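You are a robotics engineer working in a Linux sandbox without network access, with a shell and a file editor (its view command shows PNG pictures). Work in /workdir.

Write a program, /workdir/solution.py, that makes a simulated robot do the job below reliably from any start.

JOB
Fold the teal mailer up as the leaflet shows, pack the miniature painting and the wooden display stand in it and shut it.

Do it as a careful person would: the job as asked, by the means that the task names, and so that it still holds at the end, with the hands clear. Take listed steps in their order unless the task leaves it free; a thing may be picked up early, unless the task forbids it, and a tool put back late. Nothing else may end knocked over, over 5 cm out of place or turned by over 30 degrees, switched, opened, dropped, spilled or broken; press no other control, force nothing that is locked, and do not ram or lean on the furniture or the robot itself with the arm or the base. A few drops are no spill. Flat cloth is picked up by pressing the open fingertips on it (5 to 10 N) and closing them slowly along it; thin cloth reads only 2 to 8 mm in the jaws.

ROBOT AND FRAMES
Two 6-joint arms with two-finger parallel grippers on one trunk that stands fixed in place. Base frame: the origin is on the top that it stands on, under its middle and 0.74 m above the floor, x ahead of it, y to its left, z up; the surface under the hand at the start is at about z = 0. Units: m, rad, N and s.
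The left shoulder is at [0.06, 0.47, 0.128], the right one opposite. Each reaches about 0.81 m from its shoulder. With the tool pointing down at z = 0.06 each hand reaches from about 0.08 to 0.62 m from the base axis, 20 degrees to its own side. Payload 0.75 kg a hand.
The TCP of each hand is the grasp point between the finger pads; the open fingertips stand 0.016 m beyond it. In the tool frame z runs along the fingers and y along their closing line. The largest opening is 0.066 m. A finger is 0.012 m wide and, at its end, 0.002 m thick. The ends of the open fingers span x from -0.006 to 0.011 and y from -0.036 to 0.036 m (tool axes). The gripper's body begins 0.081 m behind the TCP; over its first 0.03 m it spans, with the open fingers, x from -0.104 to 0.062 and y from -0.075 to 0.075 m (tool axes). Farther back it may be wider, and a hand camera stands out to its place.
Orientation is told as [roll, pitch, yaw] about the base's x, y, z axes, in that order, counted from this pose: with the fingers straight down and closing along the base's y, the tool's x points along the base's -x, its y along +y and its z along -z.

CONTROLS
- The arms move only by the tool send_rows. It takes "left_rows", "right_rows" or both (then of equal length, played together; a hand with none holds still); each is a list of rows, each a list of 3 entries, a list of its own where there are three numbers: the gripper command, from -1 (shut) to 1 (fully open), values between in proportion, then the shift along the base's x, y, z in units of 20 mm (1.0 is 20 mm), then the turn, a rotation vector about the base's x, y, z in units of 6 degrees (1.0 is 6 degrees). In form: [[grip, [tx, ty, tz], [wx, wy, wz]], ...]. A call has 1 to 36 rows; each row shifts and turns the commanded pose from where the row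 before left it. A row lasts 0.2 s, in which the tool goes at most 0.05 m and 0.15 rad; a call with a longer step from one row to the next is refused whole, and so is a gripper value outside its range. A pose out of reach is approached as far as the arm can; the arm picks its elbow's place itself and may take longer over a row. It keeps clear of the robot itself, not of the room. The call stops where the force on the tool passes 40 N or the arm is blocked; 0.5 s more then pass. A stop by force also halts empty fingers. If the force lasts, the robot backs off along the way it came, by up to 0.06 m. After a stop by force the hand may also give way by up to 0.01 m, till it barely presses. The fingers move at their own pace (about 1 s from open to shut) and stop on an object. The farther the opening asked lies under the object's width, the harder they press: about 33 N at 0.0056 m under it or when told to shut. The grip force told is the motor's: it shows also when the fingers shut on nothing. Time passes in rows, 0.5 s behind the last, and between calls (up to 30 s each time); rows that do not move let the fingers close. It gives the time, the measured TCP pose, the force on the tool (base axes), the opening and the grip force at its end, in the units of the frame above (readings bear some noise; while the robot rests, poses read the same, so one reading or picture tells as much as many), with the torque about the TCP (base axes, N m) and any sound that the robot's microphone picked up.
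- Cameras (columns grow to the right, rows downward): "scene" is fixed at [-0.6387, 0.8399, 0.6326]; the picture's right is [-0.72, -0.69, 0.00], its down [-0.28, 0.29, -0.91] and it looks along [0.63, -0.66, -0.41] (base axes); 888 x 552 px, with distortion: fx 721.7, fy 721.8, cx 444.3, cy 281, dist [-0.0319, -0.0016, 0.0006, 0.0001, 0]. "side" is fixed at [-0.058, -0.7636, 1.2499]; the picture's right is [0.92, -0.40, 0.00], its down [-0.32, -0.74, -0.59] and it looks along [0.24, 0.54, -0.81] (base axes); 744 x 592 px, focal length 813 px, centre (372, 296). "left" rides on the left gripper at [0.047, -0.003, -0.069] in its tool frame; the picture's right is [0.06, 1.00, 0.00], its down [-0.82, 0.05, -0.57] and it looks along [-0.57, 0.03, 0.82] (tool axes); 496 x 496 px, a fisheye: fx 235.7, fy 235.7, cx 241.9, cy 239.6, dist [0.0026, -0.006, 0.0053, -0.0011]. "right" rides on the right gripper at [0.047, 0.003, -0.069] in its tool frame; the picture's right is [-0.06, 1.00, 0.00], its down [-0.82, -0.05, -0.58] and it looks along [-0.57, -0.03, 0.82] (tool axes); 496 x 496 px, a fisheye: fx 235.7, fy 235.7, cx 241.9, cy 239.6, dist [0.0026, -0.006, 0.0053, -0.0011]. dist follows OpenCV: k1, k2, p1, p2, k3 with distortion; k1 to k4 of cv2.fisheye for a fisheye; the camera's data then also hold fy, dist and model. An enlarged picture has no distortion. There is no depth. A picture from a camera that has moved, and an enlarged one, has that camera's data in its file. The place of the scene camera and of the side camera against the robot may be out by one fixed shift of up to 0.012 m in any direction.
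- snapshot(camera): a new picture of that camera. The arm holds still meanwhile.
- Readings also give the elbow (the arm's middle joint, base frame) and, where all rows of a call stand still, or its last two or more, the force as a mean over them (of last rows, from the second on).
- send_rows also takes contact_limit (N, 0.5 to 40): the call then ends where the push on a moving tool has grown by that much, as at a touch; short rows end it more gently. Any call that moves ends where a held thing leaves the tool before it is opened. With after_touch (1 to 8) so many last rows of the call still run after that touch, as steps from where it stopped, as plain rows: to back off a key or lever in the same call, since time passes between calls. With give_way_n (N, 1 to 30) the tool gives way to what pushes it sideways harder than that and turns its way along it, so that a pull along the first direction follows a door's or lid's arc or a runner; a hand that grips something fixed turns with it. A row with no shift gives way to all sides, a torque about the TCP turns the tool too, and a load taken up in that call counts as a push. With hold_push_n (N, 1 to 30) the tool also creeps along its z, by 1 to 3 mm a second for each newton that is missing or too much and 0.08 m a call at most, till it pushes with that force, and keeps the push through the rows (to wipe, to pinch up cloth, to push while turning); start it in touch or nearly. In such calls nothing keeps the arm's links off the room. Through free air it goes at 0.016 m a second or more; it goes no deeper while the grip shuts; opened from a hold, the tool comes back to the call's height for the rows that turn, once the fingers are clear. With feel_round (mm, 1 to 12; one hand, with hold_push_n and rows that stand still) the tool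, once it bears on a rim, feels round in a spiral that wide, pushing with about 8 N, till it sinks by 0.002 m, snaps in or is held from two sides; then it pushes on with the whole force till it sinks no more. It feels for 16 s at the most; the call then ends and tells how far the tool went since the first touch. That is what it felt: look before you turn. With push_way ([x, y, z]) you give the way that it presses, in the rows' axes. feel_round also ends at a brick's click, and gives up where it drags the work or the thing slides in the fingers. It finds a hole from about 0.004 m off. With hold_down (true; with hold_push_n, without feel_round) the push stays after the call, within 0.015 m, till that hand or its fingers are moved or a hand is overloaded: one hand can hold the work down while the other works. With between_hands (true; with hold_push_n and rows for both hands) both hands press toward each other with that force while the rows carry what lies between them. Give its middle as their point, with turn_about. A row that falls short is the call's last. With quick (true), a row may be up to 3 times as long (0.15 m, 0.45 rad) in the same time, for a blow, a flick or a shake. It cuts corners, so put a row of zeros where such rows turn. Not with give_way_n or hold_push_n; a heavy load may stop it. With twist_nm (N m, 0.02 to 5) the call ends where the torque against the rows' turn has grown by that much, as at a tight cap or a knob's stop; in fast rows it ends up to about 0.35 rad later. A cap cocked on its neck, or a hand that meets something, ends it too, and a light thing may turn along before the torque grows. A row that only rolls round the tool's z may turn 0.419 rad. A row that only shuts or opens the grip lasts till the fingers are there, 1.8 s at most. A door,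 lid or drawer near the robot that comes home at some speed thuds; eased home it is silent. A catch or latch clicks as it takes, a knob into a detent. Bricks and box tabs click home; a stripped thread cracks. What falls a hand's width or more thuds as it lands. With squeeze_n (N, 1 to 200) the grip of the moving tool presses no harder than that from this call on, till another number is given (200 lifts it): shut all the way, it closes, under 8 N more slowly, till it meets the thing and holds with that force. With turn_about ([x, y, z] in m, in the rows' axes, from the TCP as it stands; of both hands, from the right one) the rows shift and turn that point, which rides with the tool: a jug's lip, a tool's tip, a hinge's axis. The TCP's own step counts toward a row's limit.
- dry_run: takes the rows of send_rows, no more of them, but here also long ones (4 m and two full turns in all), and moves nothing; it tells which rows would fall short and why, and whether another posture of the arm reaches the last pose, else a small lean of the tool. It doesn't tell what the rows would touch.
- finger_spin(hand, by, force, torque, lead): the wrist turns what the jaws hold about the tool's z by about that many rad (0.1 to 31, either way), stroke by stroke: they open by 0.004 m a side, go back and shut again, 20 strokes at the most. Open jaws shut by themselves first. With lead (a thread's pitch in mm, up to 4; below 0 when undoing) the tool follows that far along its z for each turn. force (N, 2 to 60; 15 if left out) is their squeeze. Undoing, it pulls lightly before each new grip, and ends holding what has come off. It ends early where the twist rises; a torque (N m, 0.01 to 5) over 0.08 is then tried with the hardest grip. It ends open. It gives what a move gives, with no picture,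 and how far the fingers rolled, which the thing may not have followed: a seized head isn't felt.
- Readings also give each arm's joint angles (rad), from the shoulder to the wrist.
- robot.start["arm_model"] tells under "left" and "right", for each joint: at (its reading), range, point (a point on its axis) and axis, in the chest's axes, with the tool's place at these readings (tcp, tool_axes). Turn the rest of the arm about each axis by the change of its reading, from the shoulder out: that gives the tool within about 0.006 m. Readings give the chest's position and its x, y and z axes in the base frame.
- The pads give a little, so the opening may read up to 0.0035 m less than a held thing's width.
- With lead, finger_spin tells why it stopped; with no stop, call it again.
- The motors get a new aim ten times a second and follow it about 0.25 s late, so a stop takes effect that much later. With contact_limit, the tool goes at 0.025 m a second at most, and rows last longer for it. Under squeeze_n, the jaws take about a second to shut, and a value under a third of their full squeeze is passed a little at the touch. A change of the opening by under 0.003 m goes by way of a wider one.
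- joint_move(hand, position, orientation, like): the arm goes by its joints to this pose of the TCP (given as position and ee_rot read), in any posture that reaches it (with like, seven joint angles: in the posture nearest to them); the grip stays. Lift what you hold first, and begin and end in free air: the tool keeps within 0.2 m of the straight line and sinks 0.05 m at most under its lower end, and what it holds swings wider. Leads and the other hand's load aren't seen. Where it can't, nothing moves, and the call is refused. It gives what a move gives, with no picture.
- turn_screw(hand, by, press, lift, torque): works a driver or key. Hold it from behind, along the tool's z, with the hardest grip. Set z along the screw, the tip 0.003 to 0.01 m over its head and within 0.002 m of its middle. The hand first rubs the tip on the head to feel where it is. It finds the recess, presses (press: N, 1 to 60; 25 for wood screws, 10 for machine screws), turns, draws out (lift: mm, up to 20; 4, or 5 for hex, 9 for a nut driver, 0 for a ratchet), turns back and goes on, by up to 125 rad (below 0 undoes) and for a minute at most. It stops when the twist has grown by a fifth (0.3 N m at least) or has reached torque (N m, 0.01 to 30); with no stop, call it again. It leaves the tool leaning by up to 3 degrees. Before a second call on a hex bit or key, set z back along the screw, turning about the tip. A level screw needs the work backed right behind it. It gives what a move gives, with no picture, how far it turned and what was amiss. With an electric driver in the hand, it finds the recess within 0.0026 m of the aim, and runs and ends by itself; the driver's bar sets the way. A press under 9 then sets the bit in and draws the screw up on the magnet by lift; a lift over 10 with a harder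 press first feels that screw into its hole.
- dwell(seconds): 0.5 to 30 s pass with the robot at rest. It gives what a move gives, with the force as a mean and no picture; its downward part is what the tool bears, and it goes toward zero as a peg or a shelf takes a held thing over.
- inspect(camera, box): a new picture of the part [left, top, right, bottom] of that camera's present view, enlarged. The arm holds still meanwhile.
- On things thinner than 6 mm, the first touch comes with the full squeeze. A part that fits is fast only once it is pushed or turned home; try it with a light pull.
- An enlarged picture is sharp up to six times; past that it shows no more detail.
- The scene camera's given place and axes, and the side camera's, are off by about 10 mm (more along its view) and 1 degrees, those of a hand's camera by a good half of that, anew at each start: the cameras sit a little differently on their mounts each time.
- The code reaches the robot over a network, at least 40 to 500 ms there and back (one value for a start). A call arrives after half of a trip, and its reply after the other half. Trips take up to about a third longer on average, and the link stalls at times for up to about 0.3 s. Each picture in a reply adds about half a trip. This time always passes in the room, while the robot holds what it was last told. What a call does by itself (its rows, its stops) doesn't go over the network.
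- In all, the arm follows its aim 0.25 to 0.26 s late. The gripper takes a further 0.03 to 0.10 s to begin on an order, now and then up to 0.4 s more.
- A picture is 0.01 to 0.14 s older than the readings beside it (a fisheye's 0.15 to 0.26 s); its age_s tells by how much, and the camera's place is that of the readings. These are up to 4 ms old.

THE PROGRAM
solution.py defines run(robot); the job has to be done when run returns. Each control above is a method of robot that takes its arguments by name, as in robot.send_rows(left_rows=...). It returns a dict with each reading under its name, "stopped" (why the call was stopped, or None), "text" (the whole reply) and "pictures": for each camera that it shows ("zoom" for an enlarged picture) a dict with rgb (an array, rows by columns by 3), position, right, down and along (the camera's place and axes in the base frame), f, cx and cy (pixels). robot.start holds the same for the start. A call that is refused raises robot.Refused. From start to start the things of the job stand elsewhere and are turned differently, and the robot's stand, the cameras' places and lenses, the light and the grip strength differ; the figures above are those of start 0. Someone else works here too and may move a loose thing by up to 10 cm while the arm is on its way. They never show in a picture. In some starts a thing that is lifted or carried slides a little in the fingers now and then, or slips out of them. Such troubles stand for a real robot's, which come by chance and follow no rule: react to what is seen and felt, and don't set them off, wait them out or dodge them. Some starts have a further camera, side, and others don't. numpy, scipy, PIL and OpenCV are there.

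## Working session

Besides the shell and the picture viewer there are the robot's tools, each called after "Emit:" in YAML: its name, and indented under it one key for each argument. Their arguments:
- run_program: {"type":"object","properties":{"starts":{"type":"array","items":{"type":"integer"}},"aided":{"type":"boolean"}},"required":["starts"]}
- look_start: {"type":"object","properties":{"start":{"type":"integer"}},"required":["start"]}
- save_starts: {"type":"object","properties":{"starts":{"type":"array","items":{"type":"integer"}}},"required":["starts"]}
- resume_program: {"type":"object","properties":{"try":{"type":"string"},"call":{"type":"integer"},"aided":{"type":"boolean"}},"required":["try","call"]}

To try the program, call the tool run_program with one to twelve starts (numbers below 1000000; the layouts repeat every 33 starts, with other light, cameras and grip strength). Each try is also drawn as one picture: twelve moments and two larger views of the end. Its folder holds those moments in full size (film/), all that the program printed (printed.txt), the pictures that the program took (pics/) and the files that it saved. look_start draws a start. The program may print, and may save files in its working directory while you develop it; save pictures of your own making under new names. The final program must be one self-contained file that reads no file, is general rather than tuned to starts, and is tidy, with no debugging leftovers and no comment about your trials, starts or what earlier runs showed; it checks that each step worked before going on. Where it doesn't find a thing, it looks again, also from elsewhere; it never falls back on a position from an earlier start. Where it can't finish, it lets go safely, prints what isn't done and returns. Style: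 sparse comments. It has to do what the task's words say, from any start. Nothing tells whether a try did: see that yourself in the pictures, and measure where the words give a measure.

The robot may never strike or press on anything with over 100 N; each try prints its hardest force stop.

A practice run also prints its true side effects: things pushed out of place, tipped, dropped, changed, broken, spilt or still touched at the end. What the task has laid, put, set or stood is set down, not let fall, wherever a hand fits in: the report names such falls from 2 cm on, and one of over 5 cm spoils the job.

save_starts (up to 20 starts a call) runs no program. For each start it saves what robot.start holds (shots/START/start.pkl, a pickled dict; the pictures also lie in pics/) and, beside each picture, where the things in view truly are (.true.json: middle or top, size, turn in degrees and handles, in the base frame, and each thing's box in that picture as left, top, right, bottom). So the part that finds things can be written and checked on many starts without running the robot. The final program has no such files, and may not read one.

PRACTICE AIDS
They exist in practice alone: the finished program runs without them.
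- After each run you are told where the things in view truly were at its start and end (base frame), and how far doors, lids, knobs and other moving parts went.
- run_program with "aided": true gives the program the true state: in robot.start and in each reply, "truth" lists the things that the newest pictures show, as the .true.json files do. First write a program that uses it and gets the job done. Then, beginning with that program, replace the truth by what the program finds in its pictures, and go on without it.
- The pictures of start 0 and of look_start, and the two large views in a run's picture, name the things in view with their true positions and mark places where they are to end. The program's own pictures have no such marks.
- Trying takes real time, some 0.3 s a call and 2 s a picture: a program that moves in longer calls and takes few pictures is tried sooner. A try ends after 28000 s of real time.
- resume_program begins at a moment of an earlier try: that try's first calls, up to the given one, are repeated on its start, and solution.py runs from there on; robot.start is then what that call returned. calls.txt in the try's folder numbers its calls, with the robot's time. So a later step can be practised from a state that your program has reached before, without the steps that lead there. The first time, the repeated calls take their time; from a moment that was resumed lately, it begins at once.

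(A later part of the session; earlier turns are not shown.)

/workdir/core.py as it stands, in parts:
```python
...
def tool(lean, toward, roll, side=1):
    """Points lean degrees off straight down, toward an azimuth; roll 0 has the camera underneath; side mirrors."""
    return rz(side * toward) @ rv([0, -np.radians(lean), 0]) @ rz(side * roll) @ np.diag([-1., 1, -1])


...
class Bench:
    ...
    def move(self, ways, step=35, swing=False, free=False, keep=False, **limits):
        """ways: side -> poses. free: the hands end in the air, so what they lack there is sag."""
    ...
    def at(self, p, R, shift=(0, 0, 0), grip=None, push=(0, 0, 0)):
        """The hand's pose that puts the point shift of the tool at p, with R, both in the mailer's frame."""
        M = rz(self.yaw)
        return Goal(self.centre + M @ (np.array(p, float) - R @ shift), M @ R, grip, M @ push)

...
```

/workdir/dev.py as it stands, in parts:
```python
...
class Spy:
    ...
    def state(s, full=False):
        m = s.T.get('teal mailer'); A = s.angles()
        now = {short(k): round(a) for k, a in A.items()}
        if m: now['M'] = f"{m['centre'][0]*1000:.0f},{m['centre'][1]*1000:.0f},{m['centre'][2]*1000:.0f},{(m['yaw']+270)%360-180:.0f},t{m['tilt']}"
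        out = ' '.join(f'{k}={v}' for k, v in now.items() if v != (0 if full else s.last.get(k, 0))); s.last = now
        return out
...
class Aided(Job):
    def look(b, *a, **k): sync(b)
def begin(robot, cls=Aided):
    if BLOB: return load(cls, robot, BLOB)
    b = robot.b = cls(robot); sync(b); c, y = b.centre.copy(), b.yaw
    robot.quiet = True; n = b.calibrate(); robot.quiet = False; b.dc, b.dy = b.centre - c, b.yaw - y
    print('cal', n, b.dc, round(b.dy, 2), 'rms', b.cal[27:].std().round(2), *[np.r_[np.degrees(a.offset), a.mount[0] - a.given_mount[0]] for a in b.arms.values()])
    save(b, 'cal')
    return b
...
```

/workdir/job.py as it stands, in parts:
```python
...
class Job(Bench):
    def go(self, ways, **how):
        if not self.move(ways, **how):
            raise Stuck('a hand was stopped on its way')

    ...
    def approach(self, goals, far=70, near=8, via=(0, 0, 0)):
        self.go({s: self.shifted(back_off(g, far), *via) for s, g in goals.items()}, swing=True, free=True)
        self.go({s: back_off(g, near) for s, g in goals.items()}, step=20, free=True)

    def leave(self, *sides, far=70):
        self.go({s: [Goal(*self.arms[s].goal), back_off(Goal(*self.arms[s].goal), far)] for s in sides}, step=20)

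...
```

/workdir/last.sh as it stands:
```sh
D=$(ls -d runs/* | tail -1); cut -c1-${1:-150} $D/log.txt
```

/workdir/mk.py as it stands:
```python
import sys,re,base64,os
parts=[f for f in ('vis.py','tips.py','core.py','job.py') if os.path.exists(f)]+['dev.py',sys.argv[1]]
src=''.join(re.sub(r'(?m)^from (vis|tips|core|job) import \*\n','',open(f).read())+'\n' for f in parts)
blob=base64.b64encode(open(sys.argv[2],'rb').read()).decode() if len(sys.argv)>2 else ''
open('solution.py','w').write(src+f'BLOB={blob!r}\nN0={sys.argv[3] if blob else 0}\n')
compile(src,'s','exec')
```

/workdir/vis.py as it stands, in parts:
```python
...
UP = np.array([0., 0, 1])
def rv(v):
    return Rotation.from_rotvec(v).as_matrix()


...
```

Emit:
resume_program:
  try: "044_start23"
  call: 194
  aided: true

```text
start 23: the program ran to its end; ended at 496 s after 15 calls; force stops 1, the hardest at 40 N; side effects: mailer right back ear is still touched; mailer left inner is still touched; mailer left dust is still touched; picture: runs/049_start23/film.png
truly, at the start (base frame, m): teal mailer middle [0.217, 0.042, 0.002], turned -84.0 degrees; miniature painting middle [0.35, 0.441, 0.008], turned 47.0 degrees; teal mailer inside top [0.221, 0.042, 0.003], turned -84.0 degrees; wooden display stand middle [0.066, -0.298, 0.008], turned -8.0 degrees; teal mailer right back ear middle [0.326, -0.083, 0.002], turned to 0.0 degrees (shut 90.0, open 0.0); teal mailer right lid wing middle [0.423, -0.059, 0.002], turned to 0.0 degrees (shut 90.0, open 0.0); teal mailer right outer wall middle [0.23, -0.098, 0.002], turned to 0.0 degrees (shut 90.0, open 0.0); teal mailer right wall top middle [0.233, -0.132, 0.002], turned to 0.0 degrees (shut 90.0, open 0.0); teal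 mailer back wall middle [0.314, 0.051, 0.002], turned to -0.0 degrees (shut 90.0, open 0.0); teal mailer right inner wall middle [0.237, -0.166, 0.002], turned to 0.0 degrees (shut 90.0, open 0.0); orange colour block middle [0.338, -0.24, 0.008], turned -7.0 degrees; teal mailer lid middle [0.41, 0.06, 0.002], turned to -0.0 degrees (shut 90.0, open 0.0); teal mailer right front ear middle [0.133, -0.102, 0.002], turned to -0.0 degrees (shut 90.0, open 0.0); teal mailer left back ear middle [0.3, 0.185, 0.002], turned to 0.0 degrees (shut 90.0, open 0.0); teal mailer tuck flap middle [0.503, 0.069, 0.002], turned to -0.0 degrees (shut 90.0, open 0.0); teal mailer left outer wall middle [0.203, 0.181, 0.002], turned to 0.0 degrees (shut 90.0, open 0.0)
truly, at the end (base frame, m): teal mailer middle [0.246, 0.001, 0.002], turned -88.0 degrees; miniature painting middle [0.35, 0.441, 0.008], turned 47.0 degrees; teal mailer inside top [0.25, 0.001, 0.003], turned -88.0 degrees; wooden display stand middle [0.066, -0.298, 0.008], turned -8.0 degrees; teal mailer right back ear middle [0.287, -0.108, 0.031], turned to 79.2 degrees (shut 90.0, open 0.0); teal mailer left inner wall middle [0.243, 0.086, 0.062], turned to 99.9 degrees (shut 90.0, open 0.0); teal mailer left wall top middle [0.242, 0.116, 0.068], turned to 14.4 degrees (shut 90.0, open 0.0); teal mailer right outer wall middle [0.252, -0.139, 0.002], turned to 0.0 degrees (shut 90.0, open 0.0); teal mailer right front ear middle [0.212, -0.112, 0.033], turned to 77.4 degrees (shut 90.0, open 0.0); teal mailer left outer wall middle [0.242, 0.113, 0.033], turned to 83.0 degrees (shut 90.0, open 0.0); teal mailer left front ear middle [0.204, 0.105, 0.033], turned to 88.8 degrees (shut 90.0, open 0.0); teal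 mailer left lid wing middle [0.286, 0.088, 0.131], turned to 118.9 degrees (shut 90.0, open 0.0); teal mailer right wall top middle [0.253, -0.174, 0.002], turned to -0.0 degrees (shut 90.0, open 0.0); teal mailer left back ear middle [0.278, 0.107, 0.031], turned to 89.4 degrees (shut 90.0, open 0.0); teal mailer right inner wall middle [0.254, -0.206, 0.012], turned to 20.3 degrees (shut 90.0, open 0.0); teal mailer right lid wing middle [0.314, -0.117, 0.131], turned to 0.0 degrees (shut 90.0, open 0.0)
truly, parts that move: teal mailer right back ear turns from 90 (shut) to 0 (open) degrees: 0 at the start, 0 to 79.2 on the way, 79.2 at the end; teal mailer right lid wing turns from 90 (shut) to 0 (open) degrees: 0 at the start, 0 to 0 on the way, 0 at the end; teal mailer right outer wall turns from 90 (shut) to 0 (open) degrees: 0 at the start, 0 to 0.1 on the way, 0 at the end; teal mailer right wall top turns from 90 (shut) to 0 (open) degrees: 0 at the start, 0 to 0 on the way, -0 at the end; teal mailer back wall turns from 90 (shut) to 0 (open) degrees: -0 at the start, -0 to 92 on the way, 92 at the end; teal mailer right inner wall turns from 90 (shut) to 0 (open) degrees: 0 at the start, 0 to 20.3 on the way, 20.3 at the end; teal mailer lid turns from 90 (shut) to 0 (open) degrees: -0 at the start, -0 to 0.4 on the way, 0.4 at the end; teal mailer right front ear turns from 90 (shut) to 0 (open) degrees: -0 at the start, -0 to 78 on the way, 77.4 at the end
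```

```bash
cd /workdir && sh last.sh 200
```

```text
F=81 B=65 lfe=79 lbe=78 lo=42 lt=1 li=23 lw=21 rfe=78 rbe=78 ri=20 M=242,5,2,3,t0
SAVED up call 201 F=81 B=92 lfe=86 lbe=89 lo=74 lt=7 li=35 lw=94 rfe=77 rbe=78 ri=20 M=244,4,2,2,t0
8 L[1 104 94] e[2 -2 2] F[0 4 3] w36 lfe=87 lo=79 lt=12 li=49 lw=169 rbe=79 M=246,1,2,2,t0 
9 L[0 107 78] e[1 -4 4] F[1 0 10] w13 lfe=85 lo=69 lt=13 li=76 lw=172 
10 L[0 106 77] e[1 -3 5] F[-2 12 18] w13 lo=70 lt=14 li=80 
11 L[0 105 77] e[1 -3 8] F[-3 11 25] w16  
12 L[0 102 73] e[1 -1 6] F[-3 6 23] w17 lfe=90 lo=71 lt=15 li=98 lw=100 
13 L[0 99 73] e[1 -3 11] F[-3 5 31] w18 lfe=92 lo=72 li=99 
14 L[0 91 73] e[1 -7 22] F[-6 6 31] w27 lfe=98 lo=76 lw=117 
15 L[0 79 73] e[1 -16 38] F[1 -3 5] w34 lfe=92 lo=83 lt=14 li=100 lw=119 stopped in row 6 (left hand): the force on the tool passed its limit at 40 
         ~~~~^^^^^^^^^^^^
  File "solution.py", line 810, in main
    b.go({s: way}, step=3); say()
    ~~~~^^^^^^^^^^^^^^^^^^
  File "solution.py", line 558, in go
    raise Stuck('a hand was stopped on its way')
<run_path>.Stuck: a hand was stopped on its way
```

```bash
cd /workdir && cp t18.py t19.py && cat > t18.py <<'E'
def main(robot):
    b = begin(robot); b.look(); print(robot.state(True)); s = 1
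    def say():
        x = [l for l in b.said.split('\n') if not re.match(r'(left|right|chest|time)', l)]
        if x: print('  SAID', x)
    last = b.at((-1, 105, 42), rv([0, -0.05, 0]) @ tool(0, -90, -90), grip=-1, push=-2 * UP)
    R = tool(74, 58, 10)
    def r(z, f=0): return b.at((-57, 102.5, z), R, grip=-1, push=-f * UP)
    b.approach({-1: r(84)}, 50, 0)
    b.go({-1: r(74, 4)}, step=3)
    b.go({s: [last._replace(grip=14 / 33 - 1)] * 4})
    for f in (15, 25, 30):
        b.move({-1: r(75 - f / 6, f)}, step=3); say()
    b.said = robot.dwell(seconds=6)['text']; say()
    for k in range(3):
        b.move({-1: r(69.5 - k * 0.7, 30 + k)}, step=3); say()
        b.go({s: [last] * 4}, squeeze_n=3); say()
        b.said = robot.dwell(seconds=3)['text']; say()
        if k < 2: b.go({s: [last._replace(grip=14 / 33 - 1)] * 4})
    b.go({s: [last] * 4}, squeeze_n=200); say()
    b.go({-1: r(85)}, step=4); b.leave(-1)
    b.go({s: [last._replace(grip=-0.1)] * 4})
E
python3 mk.py t18.py runs/047_start23/pinch.pkl 205
```

```text
(no output)
```

Emit:
resume_program:
  try: "047_start23"
  call: 205
  aided: true

```text
start 23: the program ran to its end; ended at 544 s after 23 calls; force stops 0; side effects: mailer left dust is still touched; mailer left inner is still touched; picture: runs/050_start23/film.png
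truly, at the start (base frame, m): teal mailer middle [0.217, 0.042, 0.002], turned -84.0 degrees; miniature painting middle [0.35, 0.441, 0.008], turned 47.0 degrees; teal mailer inside top [0.221, 0.042, 0.003], turned -84.0 degrees; wooden display stand middle [0.066, -0.298, 0.008], turned -8.0 degrees; teal mailer right back ear middle [0.326, -0.083, 0.002], turned to 0.0 degrees (shut 90.0, open 0.0); teal mailer right lid wing middle [0.423, -0.059, 0.002], turned to 0.0 degrees (shut 90.0, open 0.0); teal mailer right outer wall middle [0.23, -0.098, 0.002], turned to 0.0 degrees (shut 90.0, open 0.0); teal mailer right wall top middle [0.233, -0.132, 0.002], turned to 0.0 degrees (shut 90.0, open 0.0); teal mailer back wall middle [0.314, 0.051, 0.002], turned to -0.0 degrees (shut 90.0, open 0.0); teal mailer right inner wall middle [0.237, -0.166, 0.002], turned to 0.0 degrees (shut 90.0, open 0.0); orange colour block middle [0.338, -0.24, 0.008], turned -7.0 degrees; teal mailer lid middle [0.41, 0.06, 0.002], turned to -0.0 degrees (shut 90.0, open 0.0); teal mailer right front ear middle [0.133, -0.102, 0.002], turned to -0.0 degrees (shut 90.0, open 0.0); teal mailer left back ear middle [0.3, 0.185, 0.002], turned to 0.0 degrees (shut 90.0, open 0.0); teal mailer tuck flap middle [0.503, 0.069, 0.002], turned to -0.0 degrees (shut 90.0, open 0.0); teal mailer left outer wall middle [0.203, 0.181, 0.002], turned to 0.0 degrees (shut 90.0, open 0.0)
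truly, at the end (base frame, m): teal mailer middle [0.247, 0.003, 0.002], turned -88.0 degrees; miniature painting middle [0.35, 0.441, 0.008], turned 47.0 degrees; teal mailer inside top [0.251, 0.003, 0.003], turned -88.0 degrees; wooden display stand middle [0.066, -0.298, 0.008], turned -8.0 degrees; teal mailer left wall top middle [0.243, 0.111, 0.066], turned to 58.9 degrees (shut 90.0, open 0.0); teal mailer left inner wall middle [0.244, 0.089, 0.044], turned to 85.4 degrees (shut 90.0, open 0.0); teal mailer left outer wall middle [0.243, 0.113, 0.033], turned to 87.3 degrees (shut 90.0, open 0.0); teal mailer front wall middle [0.178, 0.0, 0.033], turned to 84.1 degrees (shut 90.0, open 0.0); teal mailer left lid wing middle [0.311, 0.103, 0.134], turned to 88.7 degrees (shut 90.0, open 0.0); teal mailer back wall middle [0.317, 0.006, 0.033], turned to 83.4 degrees (shut 90.0, open 0.0); teal mailer lid middle [0.337, 0.007, 0.127], turned to -8.1 degrees (shut 90.0, open 0.0); teal mailer right front ear middle [0.211, -0.11, 0.035], turned to 77.3 degrees (shut 90.0, open 0.0); teal mailer tuck flap middle [0.361, 0.007, 0.217], turned to 0.2 degrees (shut 90.0, open 0.0); teal mailer right back ear middle [0.292, -0.107, 0.035], turned to 77.4 degrees (shut 90.0, open 0.0); teal mailer right lid wing middle [0.323, -0.104, 0.134], turned to 58.0 degrees (shut 90.0, open 0.0); teal mailer right outer wall middle [0.253, -0.137, 0.002], turned to 0.0 degrees (shut 90.0, open 0.0)
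truly, parts that move: teal mailer right back ear turns from 90 (shut) to 0 (open) degrees: 0 at the start, 0 to 77.7 on the way, 77.4 at the end; teal mailer right lid wing turns from 90 (shut) to 0 (open) degrees: 0 at the start, 0 to 58 on the way, 58 at the end; teal mailer right outer wall turns from 90 (shut) to 0 (open) degrees: 0 at the start, 0 to 0 on the way, 0 at the end; teal mailer right wall top turns from 90 (shut) to 0 (open) degrees: 0 at the start, 0 to 0 on the way, 0 at the end; teal mailer back wall turns from 90 (shut) to 0 (open) degrees: -0 at the start, -0 to 90.3 on the way, 83.4 at the end; teal mailer right inner wall turns from 90 (shut) to 0 (open) degrees: 0 at the start, 0 to 20.3 on the way, 20.3 at the end; teal mailer lid turns from 90 (shut) to 0 (open) degrees: -0 at the start, -8.6 to -0 on the way, -8.1 at the end; teal mailer right front ear turns from 90 (shut) to 0 (open) degrees: -0 at the start, -0 to 77.4 on the way, 77.3 at the end
```

```bash
cd /workdir && sh last.sh 200
```

```text
F=83 B=90 Lid=-9 lfe=90 lbe=90 lo=90 lt=58 li=121 lw=87 rfe=77 rbe=78 ro=1 ri=20 M=245,4,2,2,t0
1 R[-85 62 95] e[-2 0 -3] F[-1 -4 2] w0 lt=60 li=120 lw=88 M=250,6,2,4,t0 
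2 R[-55 101 84] e[2 -1 0] F[-1 -3 2] w0  
3 R[-57 102 72] e[0 0 -2] F[0 -1 5] w0  
4 L[-1 104 48] e[0 -1 6] F[0 2 1] w14 B=83 Lid=-8 lt=54 li=112 lw=90 M=250,4,2,4,t0 
5 R[-58 103 72] e[-1 1 -1] F[0 0 16] w0 lo=89 lt=60 li=107 
6 R[-57 102 71] e[0 0 0] F[1 2 24] w0 lt=68 li=99 
7 R[-57 102 71] e[0 0 1] F[0 0 29] w0 lt=71 li=96 
8 dwell F=84 B=84 lt=80 li=88
9 R[-57 102 70] e[0 -1 0] F[1 1 31] w0 li=87 
10 L[0 104 48] e[1 -1 6] F[-1 1 0] w14 lt=81 
11 dwell lt=82 li=86
12 L[0 104 48] e[1 -1 6] F[-1 1 -1] w14 lfe=89 M=249,4,2,4,t0 
13 R[-57 102 70] e[0 0 1] F[0 -1 33] w0 lbe=89 M=249,3,2,4,t0 
14 L[0 104 48] e[1 -1 6] F[-1 1 -1] w14 lw=89 
15 dwell li=85 M=249,3,2,3,t0
16 L[0 103 48] e[1 -2 6] F[0 1 -1] w14  
17 R[-57 102 70] e[0 0 2] F[-1 0 33] w0 lt=83 lw=90 
18 L[0 104 48] e[1 -1 6] F[0 2 -1] w14 lw=89 M=248,3,2,3,t0 
19 dwell li=84
20 L[0 104 48] e[1 -1 6] F[-1 1 0] w13 lt=82 li=86 
21 R[-58 103 85] e[-1 1 0] F[0 0 -4] w0 lfe=90 lbe=91 lo=90 lt=74 li=96 lw=88 
22 R[-94 47 106] e[-2 2 2] F[0 5 -3] w0 lbe=90 lt=68 li=112 lw=87 rbe=77 M=248,1,2,3,t0 
23 L[1 103 49] e[2 -2 7] F[1 -2 2] w30 B=83 lfe=89 lbe=89 lo=87 lt=59 li=85 lw=89 M=247,3,2,2,t0 
```

```bash
cd /workdir && cat > t18.py <<'E'
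def main(robot):
    b = begin(robot); b.look(); print(robot.state(True)); s = 1
    def say():
        x = [l for l in b.said.split('\n') if not re.match(r'(left|right|chest|time)', l)]
        if x: print('  SAID', x)
    last = b.at((-1, 105, 42), rv([0, -0.05, 0]) @ tool(0, -90, -90), grip=-1, push=-2 * UP)
    R = tool(74, 58, 10)
    def r(z, f=0): return b.at((-57, 102.5, z), R, grip=-1, push=-f * UP)
    b.approach({-1: r(84)}, 50, 0)
    b.go({-1: r(74, 4)}, step=3)
    b.go({s: [last._replace(grip=14 / 33 - 1)] * 4})
    b.move({-1: r(70, 30)}, step=3); say()
    b.said = robot.dwell(seconds=6)['text']; say()
    for k in range(3):
        b.go({s: [last] * 5}, squeeze_n=200); say()
        b.said = robot.dwell(seconds=2)['text']; say()
        b.move({-1: r(69.5 - k * 0.7, 30 + k)}, step=3); say()
    b.go({-1: r(85)}, step=4); say(); b.leave(-1)
    b.go({s: [last._replace(grip=-0.1)] * 4})
E
python3 mk.py t18.py runs/047_start23/pinch.pkl 205
```

```text
(no output)
```

Emit:
resume_program:
  try: "047_start23"
  call: 205
  aided: true

```text
start 23: the program ran to its end; ended at 535 s after 18 calls; force stops 0; side effects: mailer left dust is still touched; mailer left inner is still touched; picture: runs/051_start23/film.png
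truly, at the start (base frame, m): teal mailer middle [0.217, 0.042, 0.002], turned -84.0 degrees; miniature painting middle [0.35, 0.441, 0.008], turned 47.0 degrees; teal mailer inside top [0.221, 0.042, 0.003], turned -84.0 degrees; wooden display stand middle [0.066, -0.298, 0.008], turned -8.0 degrees; teal mailer right back ear middle [0.326, -0.083, 0.002], turned to 0.0 degrees (shut 90.0, open 0.0); teal mailer right lid wing middle [0.423, -0.059, 0.002], turned to 0.0 degrees (shut 90.0, open 0.0); teal mailer right outer wall middle [0.23, -0.098, 0.002], turned to 0.0 degrees (shut 90.0, open 0.0); teal mailer right wall top middle [0.233, -0.132, 0.002], turned to 0.0 degrees (shut 90.0, open 0.0); teal mailer back wall middle [0.314, 0.051, 0.002], turned to -0.0 degrees (shut 90.0, open 0.0); teal mailer right inner wall middle [0.237, -0.166, 0.002], turned to 0.0 degrees (shut 90.0, open 0.0); orange colour block middle [0.338, -0.24, 0.008], turned -7.0 degrees; teal mailer lid middle [0.41, 0.06, 0.002], turned to -0.0 degrees (shut 90.0, open 0.0); teal mailer right front ear middle [0.133, -0.102, 0.002], turned to -0.0 degrees (shut 90.0, open 0.0); teal mailer left back ear middle [0.3, 0.185, 0.002], turned to 0.0 degrees (shut 90.0, open 0.0); teal mailer tuck flap middle [0.503, 0.069, 0.002], turned to -0.0 degrees (shut 90.0, open 0.0); teal mailer left outer wall middle [0.203, 0.181, 0.002], turned to 0.0 degrees (shut 90.0, open 0.0)
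truly, at the end (base frame, m): teal mailer middle [0.247, 0.003, 0.002], turned -88.0 degrees; miniature painting middle [0.35, 0.441, 0.008], turned 47.0 degrees; teal mailer inside top [0.251, 0.003, 0.003], turned -88.0 degrees; wooden display stand middle [0.066, -0.298, 0.008], turned -8.0 degrees; teal mailer left wall top middle [0.243, 0.111, 0.067], turned to 57.3 degrees (shut 90.0, open 0.0); teal mailer left inner wall middle [0.244, 0.091, 0.043], turned to 89.6 degrees (shut 90.0, open 0.0); teal mailer left outer wall middle [0.243, 0.113, 0.033], turned to 87.6 degrees (shut 90.0, open 0.0); teal mailer front wall middle [0.178, 0.001, 0.033], turned to 83.9 degrees (shut 90.0, open 0.0); teal mailer left lid wing middle [0.311, 0.103, 0.134], turned to 88.7 degrees (shut 90.0, open 0.0); teal mailer back wall middle [0.317, 0.006, 0.033], turned to 83.4 degrees (shut 90.0, open 0.0); teal mailer lid middle [0.337, 0.007, 0.127], turned to -8.1 degrees (shut 90.0, open 0.0); teal mailer right front ear middle [0.211, -0.11, 0.035], turned to 77.3 degrees (shut 90.0, open 0.0); teal mailer tuck flap middle [0.361, 0.008, 0.217], turned to 0.2 degrees (shut 90.0, open 0.0); teal mailer right back ear middle [0.293, -0.106, 0.035], turned to 77.4 degrees (shut 90.0, open 0.0); teal mailer right lid wing middle [0.323, -0.104, 0.134], turned to 57.2 degrees (shut 90.0, open 0.0); teal mailer right outer wall middle [0.253, -0.137, 0.002], turned to 0.1 degrees (shut 90.0, open 0.0)
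truly, parts that move: teal mailer right back ear turns from 90 (shut) to 0 (open) degrees: 0 at the start, 0 to 77.7 on the way, 77.4 at the end; teal mailer right lid wing turns from 90 (shut) to 0 (open) degrees: 0 at the start, 0 to 57.2 on the way, 57.2 at the end; teal mailer right outer wall turns from 90 (shut) to 0 (open) degrees: 0 at the start, 0 to 0.1 on the way, 0.1 at the end; teal mailer right wall top turns from 90 (shut) to 0 (open) degrees: 0 at the start, 0 to 0 on the way, 0 at the end; teal mailer back wall turns from 90 (shut) to 0 (open) degrees: -0 at the start, -0 to 90.3 on the way, 83.4 at the end; teal mailer right inner wall turns from 90 (shut) to 0 (open) degrees: 0 at the start, 0 to 20.3 on the way, 20.3 at the end; teal mailer lid turns from 90 (shut) to 0 (open) degrees: -0 at the start, -8.6 to -0 on the way, -8.1 at the end; teal mailer right front ear turns from 90 (shut) to 0 (open) degrees: -0 at the start, -0 to 77.4 on the way, 77.3 at the end
```

```bash
cd /workdir && sh last.sh 200
```

```text
F=83 B=90 Lid=-9 lfe=90 lbe=90 lo=90 lt=58 li=121 lw=87 rfe=77 rbe=78 ro=1 ri=20 M=245,4,2,2,t0
1 R[-86 62 95] e[-3 1 -2] F[-1 -4 2] w0 Lid=-8 lt=60 li=120 lw=88 M=250,6,2,4,t0 
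2 R[-54 101 84] e[3 -2 0] F[-1 -3 2] w0  
3 R[-56 102 72] e[1 0 -2] F[0 -2 5] w0  
4 L[-1 104 47] e[0 -1 5] F[-1 2 0] w14 B=83 lt=54 li=112 lw=90 M=250,4,2,4,t0 
5 R[-57 103 71] e[0 0 1] F[1 0 30] w0 lo=89 lt=70 li=98 
6 dwell F=84 B=84 lt=80 li=88
7 L[0 104 47] e[1 -1 5] F[-1 2 0] w13 lt=79 li=90 lw=89 M=249,4,2,4,t0 
8 dwell lt=78 li=91
9 R[-56 102 70] e[1 0 0] F[1 -1 31] w0  
10 L[0 104 47] e[1 -1 5] F[-1 2 0] w12 M=249,3,2,4,t0 
11 dwell li=92
12 R[-56 102 70] e[1 0 1] F[1 1 31] w0  
13 L[0 104 47] e[1 -1 5] F[-1 1 0] w12 lt=77 M=249,3,2,3,t0 
14 dwell li=93
15 R[-56 102 70] e[1 0 2] F[-1 -2 33] w0  
16 R[-57 104 85] e[0 1 0] F[0 -1 -4] w0 lo=90 lt=68 li=112 lw=87 rbe=77 M=248,1,2,3,t0 
17 R[-94 49 105] e[-1 3 1] F[0 5 -2] w0  
18 L[0 103 48] e[1 -2 6] F[0 -1 1] w30 B=83 lfe=89 lbe=89 lo=88 lt=57 li=90 lw=89 M=247,3,2,2,t0 
```

```bash
cd /workdir && ls && wc -l vis.py core.py job.py dev.py tips.py mk.py && cat core.py
```

```text
calfit.pkl
core.py
d1.py
d2.py
d3.py
d4.py
d5.py
dev.py
dry.py
e1.py
e10.py
e2.py
e3.py
e4.py
e5.py
e6.py
e7.py
e8.py
e9.py
geo.py
id1.py
id2.py
job.py
kin.py
last.sh
lay.py
lib0.py
lib1.py
mk.py
mk.sh
mont.py
pics
poses.pkl
rect.py
rect2.py
runs
shots
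sil.py
sim.py
solution.py
start0
summ.py
t1.py
t10.py
t11.py
t12.py
t13.py
t14.py
t15.py
t16.py
t17.py
t18.py
t19.py
t2.py
t3.py
t4.py
t4b.py
t5.py
t6.py
t7.py
t8.py
t9.py
tips.py
trk.pkl
vis.py
  257 vis.py
  264 core.py
  185 job.py
   66 dev.py
   24 tips.py
    6 mk.py
  802 total
from vis import *
from tips import *
import re
from collections import namedtuple
from scipy.optimize import least_squares

HANDS = {1: 'left', -1: 'right'}
JOINTS = [0, 1, 3, 4, 5, 6]
TIP = np.array([4, 0, 15.5])
TIP_CORNERS = np.array([(9, -1, 15.1), (-1.1, -1, 15.2), (9, 1, 15.1), (-1.1, 1, 15.2)])
STICTION = np.array([2.7, 3.7, 6.3, 1.8, 3, 1.5]) * 1e-3
STIFFNESS = np.array([80, 280, 250, 80, 180, 40])
Goal = namedtuple('Goal', 'p R grip push', defaults=(None, (0, 0, 0)))


class Stuck(Exception):
    pass


def axes(z, x):
    z = unit(z)
    x = unit(np.array(x, float) - z * (z @ x))
    return np.array([x, np.cross(z, x), z]).T


def tool(lean, toward, roll, side=1):
    """Points lean degrees off straight down, toward an azimuth; roll 0 has the camera underneath; side mirrors."""
    return rz(side * toward) @ rv([0, -np.radians(lean), 0]) @ rz(side * roll) @ np.diag([-1., 1, -1])


def finger(R, way, width=66):
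    """The tip of the finger that lies that way, in the tool's frame."""
    return np.array([0, np.sign(R[:, 1] @ way) * width / 2, 0])


class Arm:
    """Kinematics of the fingertips' middle; offset turns joint readings into true angles."""

    def __init__(self, start, side):
        self.side, self.name = side, HANDS[side]
        model = start['arm_model'][self.name]
        C, c = np.array(start['chest axes']).T, np.array(start['chest position'])
        self.zero, self.range = np.array(model['at'])[JOINTS], np.array(model['range'])[JOINTS]
        self.points = 1000 * (np.array(model['point'])[JOINTS] @ C.T + c)
        self.axes = np.array([unit(C @ a) for a in np.array(model['axis'])[JOINTS]])
        self.skews = [np.cross(np.eye(3), a) for a in self.axes]
        self.tool = Rotation.from_matrix(C @ np.array(model['tool_axes']).T).as_matrix()
        self.tip = 1000 * (C @ model['tcp'] + c) + self.tool @ TIP
        self.offset, self.heading, self.grip = np.zeros(6), np.zeros(6), 1.
        self.read(start)
        self.halt()
        self.sent = self.fk(self.lead(self.q))
        p, R = self.told
        view = View(start['pictures'][self.name])
        self.mount = self.given_mount = ((view.p - p) @ R, R.T @ view.R)

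    def read(self, reply):
        R = Rotation.from_euler('xyz', reply[self.name + '_ee_rot']).as_matrix() @ np.diag([-1., 1, -1])
        self.told = (1000 * np.array(reply[self.name + '_position']) + R @ TIP, R)
        self.q = self.ik(*self.told, np.array(reply[self.name + '_joint angles'])[JOINTS], False)
        self.width = 1000 * reply[self.name + '_gripper_width']
        self.force, self.moment = np.array(reply[self.name + '_force']), np.array(reply[self.name + '_moment'])

    def halt(self):
        self.sent, self.aim = self.told, self.q.copy()
        self.drift, self.push, self.extra = np.zeros(6), np.zeros(3), np.zeros(3)

    def links(self, q):
        R, t, P, A = np.eye(3), np.zeros(3), np.zeros((6, 3)), np.zeros((6, 3))
        for j, (K, d) in enumerate(zip(self.skews, q - self.zero)):
            P[j], A[j] = R @ self.points[j] + t, R @ self.axes[j]
            R = R @ (np.eye(3) + np.sin(d) * K + (1 - np.cos(d)) * K @ K)
            t = P[j] - R @ self.points[j]
        return R @ self.tip + t, R @ self.tool, P, A

    def fk(self, q):
        return self.links(q)[:2]

    def ik(self, p, R, q, bounded=True):
        """Where a joint comes to its end, the tip keeps its place and the tool's direction gives."""
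        q = np.array(q, float)
        low, high = self.range.T + self.offset + [[0.07, 0.07, 0.3, 0.07, 0.07, 0.07], [-0.07] * 6] if bounded else (-9, 9)
        for _ in range(40):
            q = np.clip(q, low, high)
            a, Q, P, A = self.links(q)
            e, J = np.r_[p - a, 20 * lg(R @ Q.T)], np.c_[np.cross(A, a - P), 20 * A].T
            for _ in range(2):
                d = np.linalg.solve(J.T @ J + 0.01 * np.eye(6), J.T @ e)
                J[:, (q <= low) & (d < 0) | (q >= high) & (d > 0)] = 0
            if np.abs(d).max() < 2e-5:
                break
            q += d * min(1, 0.4 / np.abs(d).max())
        return np.clip(q, low, high)

    def posture(self, p, R):
        d = p - self.points[0]
        q = self.ik(p, R, [self.axes[0, 2] * np.arctan2(d[1], d[0]), 0.2, 1.2, 0, 1.4, 0], False)
        if q[4] < 0:
            q[3:] = q[3] + np.pi, -q[4], q[5] + np.pi
        return self.ik(p, R, (q + np.pi) % (2 * np.pi) - np.pi)

    def reaches(self, p, R, q):
        a, A = self.fk(q)
        return np.linalg.norm(a - p) < 3 and np.linalg.norm(lg(A @ R.T)) < 0.3

    @property
    def pose(self):
        return self.fk(self.q + self.offset)

    @property
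    def goal(self):
        return self.fk(self.aim + self.offset)

    def camera(self, q=None):
        p, R = self.fk((self.q if q is None else q) + self.offset)
        return p + R @ self.mount[0], R @ self.mount[1]

    def plan(self, way, step, swing):
        """Joint angles, grip and push, row by row: along straight lines, or with swing by the joints."""
        q, grip, push, out = self.aim + self.offset, self.grip, self.push, []
        for goal in way:
            p1, R1, grip1, push1 = Goal(*goal)
            p0, R0 = self.fk(q)
            w, grip1 = lg(R1 @ R0.T), grip if grip1 is None else grip1
            n = max(np.linalg.norm(p1 - p0) / step, np.linalg.norm(w) / 0.12, np.linalg.norm(push1 - push) / 6, 1e-3)
            if swing:
                q0, q1 = q, self.posture(p1, R1)
                n = max(n, np.abs(q1 - q0).max() / 0.25)
                path = [self.fk(q0 + (q1 - q0) * s) for s in np.linspace(0, 1, 13)]
                for (a, A), (b, B) in zip(path, path[1:]):
                    n = max(n, 12 * np.linalg.norm(b - a) / 42, 12 * np.linalg.norm(lg(B @ A.T)) / 0.13)
            for s in np.linspace(0, 1, int(np.ceil(n)) + 1)[1:]:
                q = q0 + (q1 - q0) * s if swing else self.ik(p0 + (p1 - p0) * s, rv(w * s) @ R0, q)
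                out.append((q - self.offset, grip + (grip1 - grip) * s, push + (push1 - push) * s))
            grip, push = out[-1][1:]
            if not self.reaches(p1, R1, q):
                raise Stuck(f'the {self.name} hand does not reach {p1.round()}')
        return out

    def lead(self, q):
        """The angles to ask for so that the soft joints come to rest at q despite weight, friction and the push."""
        tip, _, P, A = self.links(q)
        load = np.zeros(6)
        for j, masses in ((1, [(1, P[2]), (0.6, P[4]), (0.5, tip)]), (2, [(0.6, P[4]), (0.5, tip)])):
            load[j] = sum(m * np.cross(UP, c - P[j]) @ A[j] for m, c in masses) / 1000
        give = np.cross(A, tip - P) @ self.push / 1000 / STIFFNESS
        return q - 0.023 * load + give + self.heading * (STICTION + [0, 0.0134 * abs(load[1]), 0, 0, 0, 0])

    def learn(self, most):
        (p, R), (a, A) = self.told, self.fk(self.aim)
        if np.linalg.norm(p - a) < most:
            self.drift += np.r_[p - a, 0.5 * lg(R @ A.T)]

    def row(self, q, grip, push):
        self.heading = np.clip(self.heading + (q - self.aim) / 0.002, -1, 1)
        self.aim, self.grip, self.push = q, grip, push
        (p0, R0), (p1, R1) = self.sent, self.fk(self.lead(q))
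        p1, R1 = p1 + self.extra - self.drift[:3], rv(-self.drift[3:]) @ R1
        d, w = p1 - R1 @ TIP - p0 + R0 @ TIP, lg(R1 @ R0.T)
        k = min(1, 49 / (np.linalg.norm(d) + 1e-9), 0.148 / (np.linalg.norm(w) + 1e-9))
        R1 = rv(k * w) @ R0
        self.sent = (p0 + k * d + (R1 - R0) @ TIP, R1)
        return [float(np.clip(grip, -1, 1)), (k * d / 20).tolist(), (np.degrees(k * w) / 6).tolist()]


class Bench:
    def __init__(self, robot):
        self.robot = robot
        self.arms = {side: Arm(robot.start, side) for side in HANDS}
        self.centre, self.yaw, self.angles = np.zeros(3), 0., {}
        self.said, self.carrying = '', False

    def take(self, reply):
        for arm in self.arms.values():
            if arm.name + '_position' in reply:
                arm.read(reply)
        return reply

    def move(self, ways, step=35, swing=False, free=False, keep=False, **limits):
        """ways: side -> poses. free: the hands end in the air, so what they lack there is sag."""
        plans = {s: self.arms[s].plan(way if isinstance(way, list) else [way], step, swing) for s, way in ways.items()}
        n = max(map(len, plans.values()))
        for s in () if keep else plans:
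            self.arms[s].extra = np.zeros(3)
        i = 0
        while i < n:
            rows = {HANDS[s] + '_rows': [self.arms[s].row(*plan[min(k, len(plan) - 1)]) for k in range(i, min(i + 36, n))]
                    for s, plan in plans.items()}
            reply = self.take(self.robot.send_rows(**rows, **limits))
            self.said = reply['text']
            brushed = not self.carrying and re.search(r'in row (\d+).*held thing left', reply['stopped'] or '')
            i += int(brushed[1]) if brushed else 36
            if reply['stopped'] or 'out of reach' in self.said:
                for s in plans:
                    self.arms[s].halt()
                if not brushed:
                    return False
        for s in plans if free else ():
            self.arms[s].learn(np.inf if swing else 8)
        return True

    def settle(self, goals, tries=3, within=1.2):
        """Adds to the commands what the loaded hands still lack; the next move begins without it again."""
        for _ in range(tries):
            lack = {s: self.arms[s].goal[0] - self.arms[s].pose[0] for s in goals}
            if max(map(np.linalg.norm, lack.values())) < within:
                break
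            for s, d in lack.items():
                self.arms[s].extra += d * min(1, 8 / np.linalg.norm(d))
            if not self.move(goals, keep=True):
                return False
        return True

    def at(self, p, R, shift=(0, 0, 0), grip=None, push=(0, 0, 0)):
        """The hand's pose that puts the point shift of the tool at p, with R, both in the mailer's frame."""
        M = rz(self.yaw)
        return Goal(self.centre + M @ (np.array(p, float) - R @ shift), M @ R, grip, M @ push)

    def local(self, p, R):
        M = rz(self.yaw)
        return (p - self.centre) @ M, M.T @ R

    def snap(self, camera, wait=True):
        if wait:
            self.take(self.robot.dwell(seconds=0.5))
        return View(self.robot.snapshot(camera=camera)['pictures'][camera])

    def calibrate(self):
        """Finds the joints' offsets, the hand cameras' mounts and the blank's place from views of the blank."""
        shots, corners, x = [], {}, np.zeros(27)
        centre, yaw = self.centre.copy(), self.yaw
        scale = np.r_[30, 30, 10, np.tile(np.r_[np.radians([1, 1, 1, 3, 3, 3]), 6, 3, 6, np.radians([0.7] * 3)], 2)]

        def misfit(x):
            y = x * scale
            self.centre, self.yaw = centre + [*y[:2], 0], yaw + y[2]
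            for arm, z in zip(self.arms.values(), y[3:].reshape(2, 12)):
                arm.offset = z[:6]
                arm.mount = (arm.given_mount[0] + z[6:9], rv(z[9:]) @ arm.given_mount[1])
            out = [x]
            for arm, q, _, found, weight in shots:
                p, R = self.local(*arm.camera(q))
                out.append(weight @ np.r_[found['p'] - p, lg(found['R'] @ R.T)])
            for arm, (view, px) in corners.items():
                tips = TIP_CORNERS * [1, 33, 1] - TIP
                out.append((view.project((tips - arm.mount[0]) @ arm.mount[1]) - px).ravel() / 0.6)
            return np.concatenate(out)
        for k, (u, v, z, lean, turn) in enumerate([(110, 150, 130, (0, -0.2), 20), (40, 170, 50, (0.1, -0.7), 70),
                                                   (130, 130, 70, (0.3, -0.3), -40), (40, 130, 40, (-0.2, 0), 0),
                                                   (80, 130, 60, (0.3, -0.4), 110)]):
            self.move({s: self.at((u, s * v, z), axes((lean[0], s * lean[1], -1), (-cs(turn), -s * sn(turn), 0)))
                       for s in HANDS}, swing=True, free=True)
            for s, arm in self.arms.items():
                view = self.snap(arm.name, s > 0)
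                found = fit(view, *self.local(*arm.camera())[::-1], {}, {}, 10, 4, (30, 24, 16, 10, 6, 4, 3)[min(2 * k, 2):])
                if found['matched'] > max(60, 0.6 * found['shown']):
                    cov = found['cov'] + np.diag(np.r_[[0.4] * 3, np.radians([0.12] * 3)] ** 2)
                    shots.append((arm, arm.q, view, found, np.linalg.cholesky(np.linalg.inv(cov)).T))
                views = [shot[2] for shot in shots if shot[0] is arm]
                if len(views) > 3:
                    corners[arm] = (view, tip_corners(views))
            x = least_squares(misfit, x, loss='soft_l1', f_scale=2).x
            self.cal = misfit(x)
        return len(shots)
```

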